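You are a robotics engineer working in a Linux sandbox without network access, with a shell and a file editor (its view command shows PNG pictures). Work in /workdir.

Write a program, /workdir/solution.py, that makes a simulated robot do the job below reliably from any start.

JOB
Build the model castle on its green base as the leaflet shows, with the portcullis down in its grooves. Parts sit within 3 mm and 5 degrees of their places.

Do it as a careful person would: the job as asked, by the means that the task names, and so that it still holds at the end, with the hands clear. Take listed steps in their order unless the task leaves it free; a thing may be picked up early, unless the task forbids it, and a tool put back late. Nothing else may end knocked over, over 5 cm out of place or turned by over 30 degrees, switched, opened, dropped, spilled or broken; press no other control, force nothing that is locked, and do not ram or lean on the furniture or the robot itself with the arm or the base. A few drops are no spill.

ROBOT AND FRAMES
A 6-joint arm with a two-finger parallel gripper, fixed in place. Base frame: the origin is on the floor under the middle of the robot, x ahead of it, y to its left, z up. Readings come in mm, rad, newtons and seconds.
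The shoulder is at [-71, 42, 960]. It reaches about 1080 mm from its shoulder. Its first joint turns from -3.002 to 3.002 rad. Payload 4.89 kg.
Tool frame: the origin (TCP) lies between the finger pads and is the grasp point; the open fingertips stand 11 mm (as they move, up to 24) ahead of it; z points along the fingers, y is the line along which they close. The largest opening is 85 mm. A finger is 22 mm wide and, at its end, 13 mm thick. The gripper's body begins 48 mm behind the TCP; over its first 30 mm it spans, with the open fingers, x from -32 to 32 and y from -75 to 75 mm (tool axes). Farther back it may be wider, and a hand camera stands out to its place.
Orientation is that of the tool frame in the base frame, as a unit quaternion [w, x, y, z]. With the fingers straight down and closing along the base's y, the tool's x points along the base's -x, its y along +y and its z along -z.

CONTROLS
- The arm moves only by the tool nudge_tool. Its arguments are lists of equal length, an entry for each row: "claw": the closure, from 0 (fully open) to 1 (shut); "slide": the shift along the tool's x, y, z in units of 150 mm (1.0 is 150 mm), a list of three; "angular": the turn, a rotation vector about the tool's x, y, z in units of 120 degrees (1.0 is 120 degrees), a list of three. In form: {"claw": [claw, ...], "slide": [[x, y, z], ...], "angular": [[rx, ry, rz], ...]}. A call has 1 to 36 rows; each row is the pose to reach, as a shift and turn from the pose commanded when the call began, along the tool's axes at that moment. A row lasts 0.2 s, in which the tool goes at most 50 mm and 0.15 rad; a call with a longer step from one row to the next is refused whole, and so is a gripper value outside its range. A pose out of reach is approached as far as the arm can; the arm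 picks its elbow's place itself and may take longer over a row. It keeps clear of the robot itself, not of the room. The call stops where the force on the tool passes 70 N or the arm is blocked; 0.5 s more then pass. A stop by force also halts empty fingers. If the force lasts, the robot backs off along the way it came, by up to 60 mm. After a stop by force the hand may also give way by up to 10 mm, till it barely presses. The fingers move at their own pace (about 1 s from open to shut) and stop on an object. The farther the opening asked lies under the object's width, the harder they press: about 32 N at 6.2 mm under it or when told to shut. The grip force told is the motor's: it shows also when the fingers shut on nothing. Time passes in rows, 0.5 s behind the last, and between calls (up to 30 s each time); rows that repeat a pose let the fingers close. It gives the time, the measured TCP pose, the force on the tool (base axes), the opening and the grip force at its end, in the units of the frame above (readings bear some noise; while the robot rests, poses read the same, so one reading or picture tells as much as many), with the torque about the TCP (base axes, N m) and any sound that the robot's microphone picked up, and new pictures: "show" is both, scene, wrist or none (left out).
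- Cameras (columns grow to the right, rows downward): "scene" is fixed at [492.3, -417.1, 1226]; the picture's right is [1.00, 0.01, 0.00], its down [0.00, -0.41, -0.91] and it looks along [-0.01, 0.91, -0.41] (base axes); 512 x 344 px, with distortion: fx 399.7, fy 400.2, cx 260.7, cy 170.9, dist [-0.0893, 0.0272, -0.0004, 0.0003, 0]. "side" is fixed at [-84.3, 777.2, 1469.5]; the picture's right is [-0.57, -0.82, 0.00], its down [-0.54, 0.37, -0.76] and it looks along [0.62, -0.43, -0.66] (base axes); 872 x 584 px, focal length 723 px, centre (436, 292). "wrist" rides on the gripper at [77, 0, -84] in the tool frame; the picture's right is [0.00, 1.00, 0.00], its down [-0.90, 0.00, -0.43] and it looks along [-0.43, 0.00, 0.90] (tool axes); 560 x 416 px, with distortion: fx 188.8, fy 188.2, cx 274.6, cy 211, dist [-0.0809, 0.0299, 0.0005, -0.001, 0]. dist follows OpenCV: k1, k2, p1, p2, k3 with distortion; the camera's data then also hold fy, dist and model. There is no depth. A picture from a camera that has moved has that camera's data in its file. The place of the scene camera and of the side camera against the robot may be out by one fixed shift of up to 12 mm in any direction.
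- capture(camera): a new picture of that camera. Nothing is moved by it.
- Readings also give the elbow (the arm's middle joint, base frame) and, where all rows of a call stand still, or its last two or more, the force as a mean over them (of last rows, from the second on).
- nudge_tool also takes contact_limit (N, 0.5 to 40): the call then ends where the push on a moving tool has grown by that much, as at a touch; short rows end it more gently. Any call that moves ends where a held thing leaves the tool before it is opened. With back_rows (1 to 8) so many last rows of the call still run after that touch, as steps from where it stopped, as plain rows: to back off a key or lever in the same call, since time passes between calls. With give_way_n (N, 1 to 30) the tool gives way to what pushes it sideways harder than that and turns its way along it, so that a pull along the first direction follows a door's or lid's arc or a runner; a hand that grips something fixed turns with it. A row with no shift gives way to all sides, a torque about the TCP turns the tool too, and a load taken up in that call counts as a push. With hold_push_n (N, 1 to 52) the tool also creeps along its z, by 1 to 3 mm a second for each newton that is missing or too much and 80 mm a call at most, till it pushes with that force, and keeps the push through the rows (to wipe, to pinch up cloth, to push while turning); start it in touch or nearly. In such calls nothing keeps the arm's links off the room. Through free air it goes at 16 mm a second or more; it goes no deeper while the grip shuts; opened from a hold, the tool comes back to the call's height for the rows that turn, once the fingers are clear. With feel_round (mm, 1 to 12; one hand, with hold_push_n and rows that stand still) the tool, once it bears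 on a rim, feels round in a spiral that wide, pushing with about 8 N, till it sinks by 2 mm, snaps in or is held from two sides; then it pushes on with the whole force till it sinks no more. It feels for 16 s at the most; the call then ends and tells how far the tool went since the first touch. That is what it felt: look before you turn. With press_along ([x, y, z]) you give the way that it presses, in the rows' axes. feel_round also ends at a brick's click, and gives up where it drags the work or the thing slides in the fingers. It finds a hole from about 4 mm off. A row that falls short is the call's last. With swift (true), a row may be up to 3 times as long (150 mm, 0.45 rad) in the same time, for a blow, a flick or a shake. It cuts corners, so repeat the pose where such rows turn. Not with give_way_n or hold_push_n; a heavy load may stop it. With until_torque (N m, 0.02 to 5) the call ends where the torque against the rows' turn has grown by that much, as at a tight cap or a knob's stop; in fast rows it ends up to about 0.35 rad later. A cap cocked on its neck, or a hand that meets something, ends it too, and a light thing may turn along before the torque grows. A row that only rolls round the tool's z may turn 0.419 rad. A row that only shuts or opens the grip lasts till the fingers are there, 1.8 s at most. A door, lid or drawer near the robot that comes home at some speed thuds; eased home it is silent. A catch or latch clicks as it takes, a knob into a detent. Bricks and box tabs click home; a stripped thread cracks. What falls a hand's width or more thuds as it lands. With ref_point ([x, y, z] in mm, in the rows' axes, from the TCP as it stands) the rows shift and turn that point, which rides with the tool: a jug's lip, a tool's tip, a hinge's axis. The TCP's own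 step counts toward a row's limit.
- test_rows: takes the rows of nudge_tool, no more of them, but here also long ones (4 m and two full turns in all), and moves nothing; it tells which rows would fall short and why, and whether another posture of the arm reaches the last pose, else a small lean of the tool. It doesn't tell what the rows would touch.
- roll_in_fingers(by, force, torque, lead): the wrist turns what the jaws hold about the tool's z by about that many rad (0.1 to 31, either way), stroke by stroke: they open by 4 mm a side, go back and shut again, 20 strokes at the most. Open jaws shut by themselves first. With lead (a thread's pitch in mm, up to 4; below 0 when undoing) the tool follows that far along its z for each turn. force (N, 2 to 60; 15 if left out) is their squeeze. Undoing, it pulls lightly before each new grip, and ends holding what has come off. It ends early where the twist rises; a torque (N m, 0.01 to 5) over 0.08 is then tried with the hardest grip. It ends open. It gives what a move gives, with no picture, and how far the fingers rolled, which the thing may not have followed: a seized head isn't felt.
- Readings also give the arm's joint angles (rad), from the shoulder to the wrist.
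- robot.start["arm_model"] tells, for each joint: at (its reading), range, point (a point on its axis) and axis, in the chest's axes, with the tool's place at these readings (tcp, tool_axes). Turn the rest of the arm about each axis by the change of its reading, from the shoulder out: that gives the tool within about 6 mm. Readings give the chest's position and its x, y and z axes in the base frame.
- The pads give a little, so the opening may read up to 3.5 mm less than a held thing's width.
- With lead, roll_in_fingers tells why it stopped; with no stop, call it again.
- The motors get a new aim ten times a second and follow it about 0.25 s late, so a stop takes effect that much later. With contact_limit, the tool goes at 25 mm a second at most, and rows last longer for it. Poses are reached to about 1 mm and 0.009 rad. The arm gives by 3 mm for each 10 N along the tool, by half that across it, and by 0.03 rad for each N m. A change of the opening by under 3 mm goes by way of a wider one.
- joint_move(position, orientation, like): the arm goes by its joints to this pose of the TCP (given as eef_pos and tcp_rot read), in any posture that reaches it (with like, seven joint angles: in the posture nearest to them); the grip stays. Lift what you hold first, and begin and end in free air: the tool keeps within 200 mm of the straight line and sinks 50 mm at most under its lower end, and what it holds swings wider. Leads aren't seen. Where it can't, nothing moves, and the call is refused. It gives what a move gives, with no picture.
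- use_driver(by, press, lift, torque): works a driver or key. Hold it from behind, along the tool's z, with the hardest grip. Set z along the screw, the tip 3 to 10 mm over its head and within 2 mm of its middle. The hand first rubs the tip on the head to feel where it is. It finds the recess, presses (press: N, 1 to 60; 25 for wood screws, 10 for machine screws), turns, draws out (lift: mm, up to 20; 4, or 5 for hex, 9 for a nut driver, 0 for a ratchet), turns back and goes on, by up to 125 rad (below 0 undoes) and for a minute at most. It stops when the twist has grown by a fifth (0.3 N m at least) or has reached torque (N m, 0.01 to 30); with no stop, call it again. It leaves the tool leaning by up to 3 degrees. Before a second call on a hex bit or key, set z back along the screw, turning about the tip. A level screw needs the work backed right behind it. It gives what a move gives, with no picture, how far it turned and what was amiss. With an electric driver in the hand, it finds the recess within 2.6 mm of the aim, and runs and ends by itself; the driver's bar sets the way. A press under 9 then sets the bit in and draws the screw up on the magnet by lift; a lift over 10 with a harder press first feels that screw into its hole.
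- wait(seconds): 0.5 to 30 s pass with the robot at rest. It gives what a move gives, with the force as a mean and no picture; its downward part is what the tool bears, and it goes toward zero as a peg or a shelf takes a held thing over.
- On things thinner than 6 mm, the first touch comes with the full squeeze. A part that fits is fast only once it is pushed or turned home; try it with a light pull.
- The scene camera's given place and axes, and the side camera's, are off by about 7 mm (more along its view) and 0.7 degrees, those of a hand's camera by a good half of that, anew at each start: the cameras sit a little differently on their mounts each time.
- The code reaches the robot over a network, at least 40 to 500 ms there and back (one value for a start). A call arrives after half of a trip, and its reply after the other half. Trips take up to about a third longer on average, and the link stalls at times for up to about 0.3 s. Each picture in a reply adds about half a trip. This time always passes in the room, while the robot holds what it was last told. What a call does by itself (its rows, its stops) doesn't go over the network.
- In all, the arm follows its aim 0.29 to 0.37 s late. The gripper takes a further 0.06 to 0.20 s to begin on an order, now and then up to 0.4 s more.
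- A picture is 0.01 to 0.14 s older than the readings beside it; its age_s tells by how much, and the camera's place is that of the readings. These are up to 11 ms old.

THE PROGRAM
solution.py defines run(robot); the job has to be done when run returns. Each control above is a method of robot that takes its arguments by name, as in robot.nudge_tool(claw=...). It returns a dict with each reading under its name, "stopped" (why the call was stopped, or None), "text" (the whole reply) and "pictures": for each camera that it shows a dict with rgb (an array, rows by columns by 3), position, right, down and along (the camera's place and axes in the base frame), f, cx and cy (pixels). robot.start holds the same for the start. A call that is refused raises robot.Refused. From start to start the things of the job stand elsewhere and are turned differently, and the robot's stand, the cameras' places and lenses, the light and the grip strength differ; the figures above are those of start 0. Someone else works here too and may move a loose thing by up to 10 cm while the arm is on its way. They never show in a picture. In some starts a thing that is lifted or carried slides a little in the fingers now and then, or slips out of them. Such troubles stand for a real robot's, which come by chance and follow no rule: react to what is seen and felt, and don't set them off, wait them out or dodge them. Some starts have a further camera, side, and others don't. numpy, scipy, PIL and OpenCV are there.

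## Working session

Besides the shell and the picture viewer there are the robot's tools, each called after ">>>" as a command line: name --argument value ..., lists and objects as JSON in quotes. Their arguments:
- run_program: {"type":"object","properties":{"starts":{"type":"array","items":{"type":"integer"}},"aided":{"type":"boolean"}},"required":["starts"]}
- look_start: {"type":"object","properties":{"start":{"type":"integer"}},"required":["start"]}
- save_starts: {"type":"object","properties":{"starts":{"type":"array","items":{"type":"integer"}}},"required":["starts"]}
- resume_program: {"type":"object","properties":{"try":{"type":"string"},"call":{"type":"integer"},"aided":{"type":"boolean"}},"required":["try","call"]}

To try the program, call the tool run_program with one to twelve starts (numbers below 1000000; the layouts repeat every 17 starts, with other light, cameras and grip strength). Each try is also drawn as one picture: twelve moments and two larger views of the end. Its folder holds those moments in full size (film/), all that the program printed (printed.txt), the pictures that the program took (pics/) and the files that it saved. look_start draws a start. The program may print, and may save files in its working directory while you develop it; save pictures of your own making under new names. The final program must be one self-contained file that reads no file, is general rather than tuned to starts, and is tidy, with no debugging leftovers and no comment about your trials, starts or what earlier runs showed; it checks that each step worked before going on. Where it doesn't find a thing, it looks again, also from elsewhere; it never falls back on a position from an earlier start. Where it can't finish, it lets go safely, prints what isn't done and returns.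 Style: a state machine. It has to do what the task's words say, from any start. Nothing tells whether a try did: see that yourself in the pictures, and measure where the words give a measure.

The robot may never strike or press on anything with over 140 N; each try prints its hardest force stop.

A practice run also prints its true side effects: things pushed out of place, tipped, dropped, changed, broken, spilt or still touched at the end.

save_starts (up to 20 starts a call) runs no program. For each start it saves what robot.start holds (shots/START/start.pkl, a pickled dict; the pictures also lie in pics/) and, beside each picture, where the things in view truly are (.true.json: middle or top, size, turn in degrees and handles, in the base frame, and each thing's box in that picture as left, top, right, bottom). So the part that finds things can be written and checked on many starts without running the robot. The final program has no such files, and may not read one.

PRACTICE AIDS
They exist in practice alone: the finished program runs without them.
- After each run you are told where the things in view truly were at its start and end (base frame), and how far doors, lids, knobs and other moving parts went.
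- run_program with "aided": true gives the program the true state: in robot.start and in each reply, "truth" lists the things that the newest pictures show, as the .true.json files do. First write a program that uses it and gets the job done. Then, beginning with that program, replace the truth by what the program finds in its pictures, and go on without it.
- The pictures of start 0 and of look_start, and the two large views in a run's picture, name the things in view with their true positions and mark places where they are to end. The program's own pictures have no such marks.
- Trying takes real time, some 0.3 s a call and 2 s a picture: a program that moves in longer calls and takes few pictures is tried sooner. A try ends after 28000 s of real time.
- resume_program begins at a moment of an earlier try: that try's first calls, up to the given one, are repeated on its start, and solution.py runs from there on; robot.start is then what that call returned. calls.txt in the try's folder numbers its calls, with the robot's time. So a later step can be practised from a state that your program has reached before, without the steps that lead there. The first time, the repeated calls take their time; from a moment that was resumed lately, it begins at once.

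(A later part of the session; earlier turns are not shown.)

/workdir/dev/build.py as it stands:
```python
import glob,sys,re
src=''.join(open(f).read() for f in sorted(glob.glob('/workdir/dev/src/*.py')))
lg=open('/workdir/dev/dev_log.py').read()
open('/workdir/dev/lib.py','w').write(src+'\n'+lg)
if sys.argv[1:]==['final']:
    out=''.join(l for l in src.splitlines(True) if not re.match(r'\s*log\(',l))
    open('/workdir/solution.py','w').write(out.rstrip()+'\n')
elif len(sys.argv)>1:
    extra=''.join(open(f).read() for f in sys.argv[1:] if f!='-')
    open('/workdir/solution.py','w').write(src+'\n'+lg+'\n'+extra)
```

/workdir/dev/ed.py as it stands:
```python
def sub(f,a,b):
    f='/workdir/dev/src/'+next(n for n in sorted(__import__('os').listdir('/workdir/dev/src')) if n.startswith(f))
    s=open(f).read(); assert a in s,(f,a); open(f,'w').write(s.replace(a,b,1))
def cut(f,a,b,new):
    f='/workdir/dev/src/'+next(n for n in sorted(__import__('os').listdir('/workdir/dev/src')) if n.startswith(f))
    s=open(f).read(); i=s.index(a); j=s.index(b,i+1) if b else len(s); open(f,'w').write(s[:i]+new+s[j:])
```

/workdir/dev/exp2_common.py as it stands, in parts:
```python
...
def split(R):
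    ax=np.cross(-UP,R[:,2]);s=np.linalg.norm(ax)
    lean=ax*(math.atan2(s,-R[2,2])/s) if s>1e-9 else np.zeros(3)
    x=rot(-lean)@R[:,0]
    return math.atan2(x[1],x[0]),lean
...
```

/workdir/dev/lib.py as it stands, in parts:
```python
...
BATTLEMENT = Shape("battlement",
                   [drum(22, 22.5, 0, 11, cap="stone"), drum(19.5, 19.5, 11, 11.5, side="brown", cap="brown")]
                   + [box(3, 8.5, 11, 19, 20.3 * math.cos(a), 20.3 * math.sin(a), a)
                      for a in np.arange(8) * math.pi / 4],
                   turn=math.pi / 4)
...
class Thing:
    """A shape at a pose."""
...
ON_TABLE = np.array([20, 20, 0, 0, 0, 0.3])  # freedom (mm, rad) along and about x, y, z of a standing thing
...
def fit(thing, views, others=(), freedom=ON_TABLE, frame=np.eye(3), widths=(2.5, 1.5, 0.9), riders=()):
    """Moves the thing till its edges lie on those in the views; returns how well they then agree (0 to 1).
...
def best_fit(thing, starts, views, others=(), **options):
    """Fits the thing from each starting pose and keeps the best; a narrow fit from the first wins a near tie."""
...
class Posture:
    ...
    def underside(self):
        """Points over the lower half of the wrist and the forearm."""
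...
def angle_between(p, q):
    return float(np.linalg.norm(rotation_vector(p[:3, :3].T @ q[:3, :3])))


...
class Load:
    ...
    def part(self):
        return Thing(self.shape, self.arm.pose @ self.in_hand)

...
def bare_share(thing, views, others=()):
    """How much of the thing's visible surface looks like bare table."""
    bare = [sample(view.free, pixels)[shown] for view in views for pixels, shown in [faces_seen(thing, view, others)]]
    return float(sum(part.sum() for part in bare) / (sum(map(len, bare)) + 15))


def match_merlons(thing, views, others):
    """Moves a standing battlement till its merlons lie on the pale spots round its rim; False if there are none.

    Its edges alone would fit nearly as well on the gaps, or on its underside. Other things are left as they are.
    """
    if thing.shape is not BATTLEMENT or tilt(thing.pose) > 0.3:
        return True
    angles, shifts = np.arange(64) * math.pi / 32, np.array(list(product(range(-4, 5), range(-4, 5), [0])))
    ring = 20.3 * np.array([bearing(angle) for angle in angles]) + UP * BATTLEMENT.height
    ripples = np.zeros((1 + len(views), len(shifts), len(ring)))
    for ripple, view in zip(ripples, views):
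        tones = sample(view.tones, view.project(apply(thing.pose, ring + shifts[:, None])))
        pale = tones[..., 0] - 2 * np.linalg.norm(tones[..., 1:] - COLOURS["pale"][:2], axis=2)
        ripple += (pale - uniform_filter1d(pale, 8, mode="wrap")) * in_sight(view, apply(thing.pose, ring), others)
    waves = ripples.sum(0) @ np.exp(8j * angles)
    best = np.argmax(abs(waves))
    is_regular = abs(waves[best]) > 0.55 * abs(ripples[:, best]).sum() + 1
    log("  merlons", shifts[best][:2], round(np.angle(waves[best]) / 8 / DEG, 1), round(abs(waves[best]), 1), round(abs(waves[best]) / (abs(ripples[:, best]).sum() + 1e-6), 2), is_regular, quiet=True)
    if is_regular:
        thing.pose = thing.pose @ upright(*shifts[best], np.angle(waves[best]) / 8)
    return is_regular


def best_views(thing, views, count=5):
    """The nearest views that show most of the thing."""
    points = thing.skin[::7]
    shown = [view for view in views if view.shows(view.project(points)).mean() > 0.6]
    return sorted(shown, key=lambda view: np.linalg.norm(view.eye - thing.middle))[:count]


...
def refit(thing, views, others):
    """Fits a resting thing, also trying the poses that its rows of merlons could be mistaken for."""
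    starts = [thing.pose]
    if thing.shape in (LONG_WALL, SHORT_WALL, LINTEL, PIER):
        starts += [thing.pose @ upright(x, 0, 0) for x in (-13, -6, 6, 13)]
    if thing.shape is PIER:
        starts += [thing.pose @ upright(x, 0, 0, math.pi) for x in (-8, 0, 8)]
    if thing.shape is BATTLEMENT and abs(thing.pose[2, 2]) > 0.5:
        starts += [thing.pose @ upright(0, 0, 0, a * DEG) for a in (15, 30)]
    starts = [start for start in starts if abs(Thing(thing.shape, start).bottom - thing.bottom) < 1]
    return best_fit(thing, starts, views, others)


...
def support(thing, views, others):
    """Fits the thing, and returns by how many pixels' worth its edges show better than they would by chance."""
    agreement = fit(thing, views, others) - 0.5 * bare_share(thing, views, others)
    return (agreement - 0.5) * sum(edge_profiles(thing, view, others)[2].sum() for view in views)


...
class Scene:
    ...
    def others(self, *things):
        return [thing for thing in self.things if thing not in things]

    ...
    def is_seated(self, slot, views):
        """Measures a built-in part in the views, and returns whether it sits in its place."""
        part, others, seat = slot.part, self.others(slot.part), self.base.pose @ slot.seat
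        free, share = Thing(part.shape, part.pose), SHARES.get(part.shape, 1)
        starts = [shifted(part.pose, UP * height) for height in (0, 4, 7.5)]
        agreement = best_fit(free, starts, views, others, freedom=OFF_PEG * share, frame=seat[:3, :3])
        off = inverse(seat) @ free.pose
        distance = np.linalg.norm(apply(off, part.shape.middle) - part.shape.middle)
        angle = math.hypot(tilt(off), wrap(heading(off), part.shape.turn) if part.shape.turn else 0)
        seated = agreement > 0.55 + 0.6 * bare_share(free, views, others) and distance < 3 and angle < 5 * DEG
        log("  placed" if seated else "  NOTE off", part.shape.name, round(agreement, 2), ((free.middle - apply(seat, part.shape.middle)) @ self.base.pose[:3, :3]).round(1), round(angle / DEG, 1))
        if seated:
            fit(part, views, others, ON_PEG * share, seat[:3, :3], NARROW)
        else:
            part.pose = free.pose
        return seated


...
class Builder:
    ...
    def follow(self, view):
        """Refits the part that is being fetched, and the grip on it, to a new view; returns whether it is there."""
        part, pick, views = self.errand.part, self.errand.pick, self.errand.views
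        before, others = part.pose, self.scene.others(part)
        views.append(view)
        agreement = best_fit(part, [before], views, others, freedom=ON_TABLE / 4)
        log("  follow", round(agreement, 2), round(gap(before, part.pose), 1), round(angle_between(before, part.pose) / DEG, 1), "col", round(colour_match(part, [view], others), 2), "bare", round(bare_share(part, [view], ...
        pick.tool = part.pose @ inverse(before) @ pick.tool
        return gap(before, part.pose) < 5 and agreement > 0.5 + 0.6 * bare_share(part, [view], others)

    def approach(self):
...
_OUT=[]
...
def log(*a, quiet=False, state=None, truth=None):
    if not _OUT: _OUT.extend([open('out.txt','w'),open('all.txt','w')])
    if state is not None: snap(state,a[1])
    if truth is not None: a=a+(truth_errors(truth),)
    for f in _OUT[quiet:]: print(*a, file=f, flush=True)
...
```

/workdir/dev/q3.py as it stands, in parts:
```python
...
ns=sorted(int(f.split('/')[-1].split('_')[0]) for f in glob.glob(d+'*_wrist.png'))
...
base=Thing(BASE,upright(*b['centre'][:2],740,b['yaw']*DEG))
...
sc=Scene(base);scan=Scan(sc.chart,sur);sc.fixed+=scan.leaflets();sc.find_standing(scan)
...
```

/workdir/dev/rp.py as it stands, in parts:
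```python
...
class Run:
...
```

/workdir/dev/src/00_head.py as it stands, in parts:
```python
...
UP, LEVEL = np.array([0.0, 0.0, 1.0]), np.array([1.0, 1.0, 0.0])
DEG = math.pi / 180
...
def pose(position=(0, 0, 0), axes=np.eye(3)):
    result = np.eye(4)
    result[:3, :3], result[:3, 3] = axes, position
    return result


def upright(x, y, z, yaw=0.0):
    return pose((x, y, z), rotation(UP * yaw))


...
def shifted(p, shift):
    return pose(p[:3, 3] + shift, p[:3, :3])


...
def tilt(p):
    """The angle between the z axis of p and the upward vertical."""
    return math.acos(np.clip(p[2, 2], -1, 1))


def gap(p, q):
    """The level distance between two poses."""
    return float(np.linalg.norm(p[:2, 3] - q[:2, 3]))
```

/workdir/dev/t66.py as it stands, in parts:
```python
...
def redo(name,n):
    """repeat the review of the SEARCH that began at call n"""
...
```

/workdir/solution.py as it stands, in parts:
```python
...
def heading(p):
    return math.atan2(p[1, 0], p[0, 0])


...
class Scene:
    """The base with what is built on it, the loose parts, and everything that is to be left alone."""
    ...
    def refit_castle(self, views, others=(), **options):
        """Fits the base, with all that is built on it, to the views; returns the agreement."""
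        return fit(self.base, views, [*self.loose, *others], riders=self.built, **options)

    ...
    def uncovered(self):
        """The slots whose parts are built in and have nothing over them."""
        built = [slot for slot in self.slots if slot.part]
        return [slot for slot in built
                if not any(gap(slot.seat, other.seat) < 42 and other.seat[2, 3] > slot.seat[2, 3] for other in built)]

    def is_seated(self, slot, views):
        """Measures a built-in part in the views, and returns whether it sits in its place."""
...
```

```bash
cd /workdir/dev; cat ../runs/02[3-9]*/out.txt ../runs/030*/out.txt | grep "^  follow" | awk '$3<5 && $2>0.5 {print $4}' | sort -n | awk '{a[NR]=$1} END{print NR, a[int(NR*.5)], a[int(NR*.99)], a[NR-8],a[NR-6],a[NR-4],a[NR-3],a[NR-2],a[NR-1],a[NR]}'
cat > e33.py <<'EOF'
from ed import *
sub('55','''    is_regular = abs(waves[best]) > 0.55 * abs(ripples[:, best]).sum() + 1
''','''    is_regular = abs(waves[best]) > 0.48 * abs(ripples[:, best]).sum() + 2
''')
sub('55','''    if is_regular:
''','''    if is_regular and waves[best].real < 0:
''')
sub('55','''    """Moves a standing battlement till its merlons lie on the pale spots round its rim; False if there are none.

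    Its edges alone would fit nearly as well on the gaps, or on its underside. Other things are left as they are.
    """''','''    """Turns a standing battlement's merlons onto the pale spots round its rim; returns False if there are none.

    Its edges alone fit nearly as well on the gaps between them, or on its underside. Other things are left as they are.
    """''')
sub('55','''    ripples = np.zeros((1 + len(views), len(shifts), len(ring)))''','''    ripples = np.zeros((len(views), len(shifts), len(ring)))''')
sub('55','''    starts = [thing.pose]
    if thing.shape in (LONG''','''    match_merlons(thing, views, others)
    starts = [thing.pose]
    if thing.shape in (LONG''')
sub('55','''    if thing.shape is BATTLEMENT and abs(thing.pose[2, 2]) > 0.5:
        starts += [thing.pose @ upright(0, 0, 0, a * DEG) for a in (15, 30)]
''','')
sub('55','''    agreement = fit(thing, views, others) - 0.5 * bare_share(thing, views, others)
    return (agreement - 0.5) * sum''','''    share = 1.0 if match_merlons(thing, views, others) else 0.6
    agreement = fit(thing, views, others) - 0.5 * bare_share(thing, views, others)
    return share * (agreement - 0.5) * sum''')
sub('60','''        starts = [shifted(part.pose, UP * height) for height in (0, 4, 7.5)]
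        agreement = best_fit(free''','''        match_merlons(free, views, others)
        starts = [shifted(free.pose, UP * height) for height in (0, 4, 7.5)]
        agreement = best_fit(free''')
sub('70','''        agreement = best_fit(part, [before], views, others, freedom=ON_TABLE / 4)
''','''        match_merlons(part, views, others)
        agreement = best_fit(part, [part.pose], views, others, freedom=ON_TABLE / 4)
''')
sub('70','''        return gap(before, part.pose) < 5 and agreement > 0.5 + 0.6 * bare_share(part, [view], others)
''','''        is_near = gap(before, part.pose) < 5 and angle_between(before, part.pose) < 15 * DEG
        return is_near and agreement > 0.5 + 0.6 * bare_share(part, [view], others)
''')
EOF
python3 e33.py; python3 build.py; diff -r src src_031; cat t66.py | head -40
```

```text
1927 0.1 1.6 3.6 5.2 5.4 6.0 6.3 7.2 9.6
diff -r src/00_head.py src_031/00_head.py
18d17
< from scipy.ndimage import uniform_filter1d
diff -r src/55_find.py src_031/55_find.py
37,59d36
< def match_merlons(thing, views, others):
<     """Turns a standing battlement's merlons onto the pale spots round its rim; returns False if there are none.
< 
<     Its edges alone fit nearly as well on the gaps between them, or on its underside. Other things are left as they are.
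<     """
<     if thing.shape is not BATTLEMENT or tilt(thing.pose) > 0.3:
<         return True
<     angles, shifts = np.arange(64) * math.pi / 32, np.array(list(product(range(-4, 5), range(-4, 5), [0])))
<     ring = 20.3 * np.array([bearing(angle) for angle in angles]) + UP * BATTLEMENT.height
<     ripples = np.zeros((len(views), len(shifts), len(ring)))
<     for ripple, view in zip(ripples, views):
<         tones = sample(view.tones, view.project(apply(thing.pose, ring + shifts[:, None])))
<         pale = tones[..., 0] - 2 * np.linalg.norm(tones[..., 1:] - COLOURS["pale"][:2], axis=2)
<         ripple += (pale - uniform_filter1d(pale, 8, mode="wrap")) * in_sight(view, apply(thing.pose, ring), others)
<     waves = ripples.sum(0) @ np.exp(8j * angles)
<     best = np.argmax(abs(waves))
<     is_regular = abs(waves[best]) > 0.48 * abs(ripples[:, best]).sum() + 2
<     log("  merlons", shifts[best][:2], round(np.angle(waves[best]) / 8 / DEG, 1), round(abs(waves[best]), 1), round(abs(waves[best]) / (abs(ripples[:, best]).sum() + 1e-6), 2), is_regular, quiet=True)
<     if is_regular and waves[best].real < 0:
<         thing.pose = thing.pose @ upright(*shifts[best], np.angle(waves[best]) / 8)
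<     return is_regular
< 
< 
240d216
<     match_merlons(thing, views, others)
245a222,223
>     if thing.shape is BATTLEMENT and abs(thing.pose[2, 2]) > 0.5:
>         starts += [thing.pose @ upright(0, 0, 0, a * DEG) for a in (15, 30)]
257d234
<     share = 1.0 if match_merlons(thing, views, others) else 0.6
259c236
<     return share * (agreement - 0.5) * sum(edge_profiles(thing, view, others)[2].sum() for view in views)
---
>     return (agreement - 0.5) * sum(edge_profiles(thing, view, others)[2].sum() for view in views)
diff -r src/60_scene.py src_031/60_scene.py
177,178c177
<         match_merlons(free, views, others)
<         starts = [shifted(free.pose, UP * height) for height in (0, 4, 7.5)]
---
>         starts = [shifted(part.pose, UP * height) for height in (0, 4, 7.5)]
diff -r src/70_job.py src_031/70_job.py
213,214c213
<         match_merlons(part, views, others)
<         agreement = best_fit(part, [part.pose], views, others, freedom=ON_TABLE / 4)
---
>         agreement = best_fit(part, [before], views, others, freedom=ON_TABLE / 4)
217,218c216
<         is_near = gap(before, part.pose) < 5 and angle_between(before, part.pose) < 15 * DEG
<         return is_near and agreement > 0.5 + 0.6 * bare_share(part, [view], others)
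---
>         return gap(before, part.pose) < 5 and agreement > 0.5 + 0.6 * bare_share(part, [view], others)
from rp import *
def redo(name,n):
    """repeat the review of the SEARCH that began at call n"""
    R=Run(name); i=[k for k,x in enumerate(R.snaps) if x['n']==n and x['state']=='SEARCH'][0]; x=R.snaps[i]; end=R.snaps[i+1]['n']
    R.snap=lambda n:x
    S=R.scene(n); V=[R.view(k) for k in R.pics if n<k<=end]; S.holder=next((t for t in S.fixed if t.shape is HOLDER),None)
    for sl in S.slots:
        if sl.part and sl.part.pose[1,3]<-1500: sl.part=None
    if len(V)<8:
        mid=np.mean([v.tool[:3,3] for v in V],0); mid[2]=S.table; chart=S.chart_around(mid,220,2)
    else: chart=S.chart
    sought=S.loose[-1] if R.snaps[i-1]['state']=='SET_DOWN' else None
    if sought is None and R.snaps[i-1]['state'] in ('CARRY','SEAT','LIFT'): sought=Thing(S.slot.shape,R.view(n).tool@R.snaps[i-1]['held'])
    before=list(S.loose); t0=time.time(); print('==',name,n,len(V),'sought',sought and sought.shape.name)
    S.review(Scan(chart,V),sought)
    tr=[c[2]['truth'] for c in R.calls[:end+1] if c[2].get('truth')]
    for t in S.loose:
        if t not in before:
            s=''
            T=[u for u in (tr[-1] if tr else []) if t.shape.name.split()[-1] in u['name']]
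            if T: u=min(T,key=lambda u:np.linalg.norm(u['centre']-t.middle)); s=f"truth off {(u['centre']-t.middle).round()} tilt {u.get('tilt')}"
            print('   ->',t.shape.name,apply(inverse(S.base.pose),t.middle).round(),'tilt',round(tilt(t.pose)/DEG),s)
    print('   missing',[s.name for s in FINDING_ORDER if S.missing(s)],round(time.time()-t0),'s',flush=True)
    return R,S,V
if __name__=='__main__':
    for a in sys.argv[1:]:
        r,s,n=a.split(':'); redo(f'{r}_start{s}',int(n))
```

```bash
cd /workdir/dev; cat > q8.py <<'EOF'
from t66 import *
lib._OUT[:]=[open('/dev/null','w'),open('/dev/null','w')]
def logx(*a,**k):
    if a[0]=='  confirm' and a[1]=='battlement': print(*a)
lib.log=logx
for name,n in eval(sys.argv[1]):
    R=Run(name); n=max(x['n'] for x in R.snaps if x['state']=='SEARCH' and x['n']<n)
    R,S,V=redo(name,n)
    for p in S.loose:
        if p.shape is BATTLEMENT:
            t=Thing(BATTLEMENT,p.pose);ok=match_merlons(t,best_views(p,V),S.others(p));print('   battlement tilt',round(tilt(p.pose)/DEG),'regular',ok,'turn',round(angle_between(t.pose,p.pose)/DEG))
EOF
(python3 q8.py "[('028_start241',621),('028_start241',723),('028_start241',770),('025_start218',596),('025_start219',796)]" > /tmp/a.txt 2>&1 &
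python3 q8.py "[('023_start213',947),('023_start213',1075),('023_start213',1197),('025_start219',908),('028_start241',747)]" > /tmp/b.txt 2>&1; wait); cat /tmp/a.txt /tmp/b.txt; cat st2.py | head -30
```

```text
== 028_start241 613 5 sought battlement
  confirm battlement [(180, 202, 52, 9, 216), (180, 202, 52, 9, 216), (180, 202, 52, 9, 216), (180, 202, 52, 9, 216), (180, 202, 52, 9, 216), (0, 203, 54, 9, 134), (0, 203, 54, 9, 133), (0, 203, 54, 9, 133), (0, 203, 54, 9, 133)]
   -> battlement [202.  52.   9.] tilt 180 truth off [ 1.  1. -1.] tilt 180
   missing [] 25 s
   battlement tilt 180 regular True turn 0
== 028_start241 714 5 sought battlement
  confirm battlement [(178, 202, 9, 7, 236), (178, 202, 9, 7, 236), (178, 202, 9, 7, 236), (178, 202, 9, 7, 236), (178, 202, 9, 7, 236), (178, 202, 9, 7, 235), (178, 202, 9, 7, 235), (178, 202, 9, 7, 235), (178, 202, 9, 7, 234)]
   -> battlement [202.   9.   7.] tilt 178 truth off [-1.  1.  1.] tilt 180
   missing ['short wall'] 41 s
   battlement tilt 178 regular True turn 0
== 028_start241 762 5 sought battlement
  confirm battlement [(0, 205, 55, 10, 333), (0, 205, 55, 10, 333), (0, 205, 55, 10, 333), (0, 205, 55, 10, 333), (0, 205, 55, 10, 333), (0, 205, 55, 10, 333), (0, 205, 55, 10, 332), (0, 205, 55, 10, 332), (0, 205, 55, 10, 332)]
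   -> battlement [205.  55.  10.] tilt 0 truth off [-0.  0. -1.] tilt 0
   missing ['short wall'] 40 s
   battlement tilt 0 regular True turn 0
== 025_start218 588 5 sought battlement
  confirm battlement [(0, -170, -84, 10, 320), (0, -170, -84, 10, 320), (0, -170, -84, 10, 319), (0, -170, -84, 10, 319), (0, -170, -84, 10, 319), (180, -169, -80, 10, 62), (180, -169, -80, 10, 61), (180, -169, -80, 10, 61), (180, -169, -80, 10, 60)]
   -> battlement [-170.  -84.   10.] tilt 0 truth off [ 0.  1. -0.] tilt 0
   missing ['gate pier'] 118 s
   battlement tilt 0 regular True turn 0
   battlement tilt 0 regular True turn 0
== 025_start219 788 5 sought None
  confirm battlement [(0, -161, -60, 9, 356), (0, -161, -60, 9, 356), (0, -161, -60, 9, 356), (0, -161, -60, 9, 356), (0, -161, -60, 9, 356), (180, -158, -58, 9, 110), (180, -158, -58, 9, 109), (180, -158, -58, 9, 109), (180, -158, -58, 9, 108)]
   -> cone roof [-226.  102.   21.] tilt 0 truth off [-1.  1. -1.] tilt 0
   -> battlement [-161.  -60.    9.] tilt 0 truth off [-0.  0. -1.] tilt 0
   missing ['tall drum'] 87 s
   battlement tilt 0 regular True turn 0
   battlement tilt 0 regular True turn 0
numpy/_core/fromnumeric.py:3860: RuntimeWarning: Mean of empty slice.
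  return _methods._mean(a, axis=axis, dtype=dtype,
numpy/_core/_methods.py:144: RuntimeWarning: invalid value encountered in scalar divide
  ret = ret.dtype.type(ret / rcount)
Traceback (most recent call last):
  File "/workdir/dev/q8.py", line 8, in <module>
    R,S,V=redo(name,n)
          ~~~~^^^^^^^^
  File "/workdir/dev/t66.py", line 10, in redo
    mid=np.mean([v.tool[:3,3] for v in V],0); mid[2]=S.table; chart=S.chart_around(mid,220,2)
                                              ~~~^^^
TypeError: 'numpy.float64' object does not support item assignment
import sys,glob,re
for d in sorted(glob.glob(f'/workdir/runs/{sys.argv[1]}*')):
    L=open(d+'/out.txt').read().splitlines();print('==',d.split('/')[-1],L[-1]); ev=None;cur=''
    def flush():
        if ev: print('  ',ev[0],'|',' '.join(ev[1])[:330])
    for l in L:
        if l.startswith('['):
            m=l.split();cur=m[0]
            if ev and m[2] in('SEARCH','SET_DOWN','INSPECT'): ev[1].append({'SEARCH':'S','SET_DOWN':'D','INSPECT':'I'}[m[2]]+m[0][1:-1])
            continue
        w=l.split()
        if l.startswith('  STRESS drop'): flush(); ev=(cur+' '+' '.join(w[2:]),[]); nm=l.split('drop ')[1].split(' from')[0]
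        elif ev and l.startswith('  STRESS lying') and nm in l:
            s='lying'+' '.join(l.split(nm)[1].split())
            if s not in ev[1]: ev[1].append(s)
        elif 'STRESS FAIL' in l:
            if ev: ev[1].append('FAIL '+' '.join(w[2:])); flush(); ev=None
            else: print('  ',cur,l)
        elif ev and w and w[0]=='placed' and nm in l: ev[1].append('OK'); flush(); ev=None
        elif ev and w and w[0] in('no','SLID','dropped'): ev[1].append(w[0])
        elif 'Traceback' in l or 'Error' in l: print('  ',l)
    flush()
```

```bash
cd /workdir/dev; cat > q9.py <<'EOF'
exec(open('q3.py').read().split("for p in sc.loose:")[0])
for p in sc.loose:
    if p.shape is BATTLEMENT:
        print(p.pose[:3,3].round(1),round(heading(p.pose)/DEG%45,1))
        if p.pose[0,3]>450:
            for vs in ([V(440,67)],[V(440,67),V(445,67)]):
                t=Thing(BATTLEMENT,p.pose@upright(0,0,0,22.5*DEG));print(match_merlons(t,vs,sc.others(p)),round(heading(t.pose)/DEG%45,1))
            print('no views',match_merlons(t,[],[]))
print(len(sc.loose))
sc2=Scene(base);fin=[V(n) for n in ns[-5:]]
for s in sc2.slots: s.part=Thing(s.shape,base.pose@s.seat)
print(sc2.refit_castle(fin,freedom=ON_TABLE/5))
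print([(s.shape.name,bool(sc2.is_seated(s,fin))) for s in sc2.uncovered()])
EOF
python3 q9.py; python3 build.py final; cd ..; awk 'length>120' solution.py | wc -l; grep -c "log(" solution.py; python3 -c "import solution"; python3 -m pyflakes solution.py 2>&1 | head; cp solution.py dev/solution_032.py; cp -r dev/src dev/src_032
```

```text
{'name': 'castle base', 'centre': [514.0, 302.0, 752.0], 'yaw': -44.0}
{'name': 'round battlement', 'centre': [278.0, 453.0, 749.0], 'yaw': -167.0}
{'name': 'round battlement', 'centre': [629.0, 168.0, 749.0], 'yaw': 84.0}
0.9649474024772644 0.9007612085101067
[17, 18, 19, 20, 22, 23, 24, 25, 27, 30, 31, 32, 33, 35, 36, 37, 38, 40, 41, 44]
[628.7 166.6 739.8] 39.0
True 37.7
True 37.8
no views False
[276.7 451.6 739.8] 13.3
20
0.7528619132080575
[('long wall', True), ('short wall', True), ('short wall', True), ('lintel', True), ('battlement', True), ('battlement', False), ('cone roof', True), ('cone roof', True), ('turret', True)]
0
1
python3.13: No module named pyflakes
```

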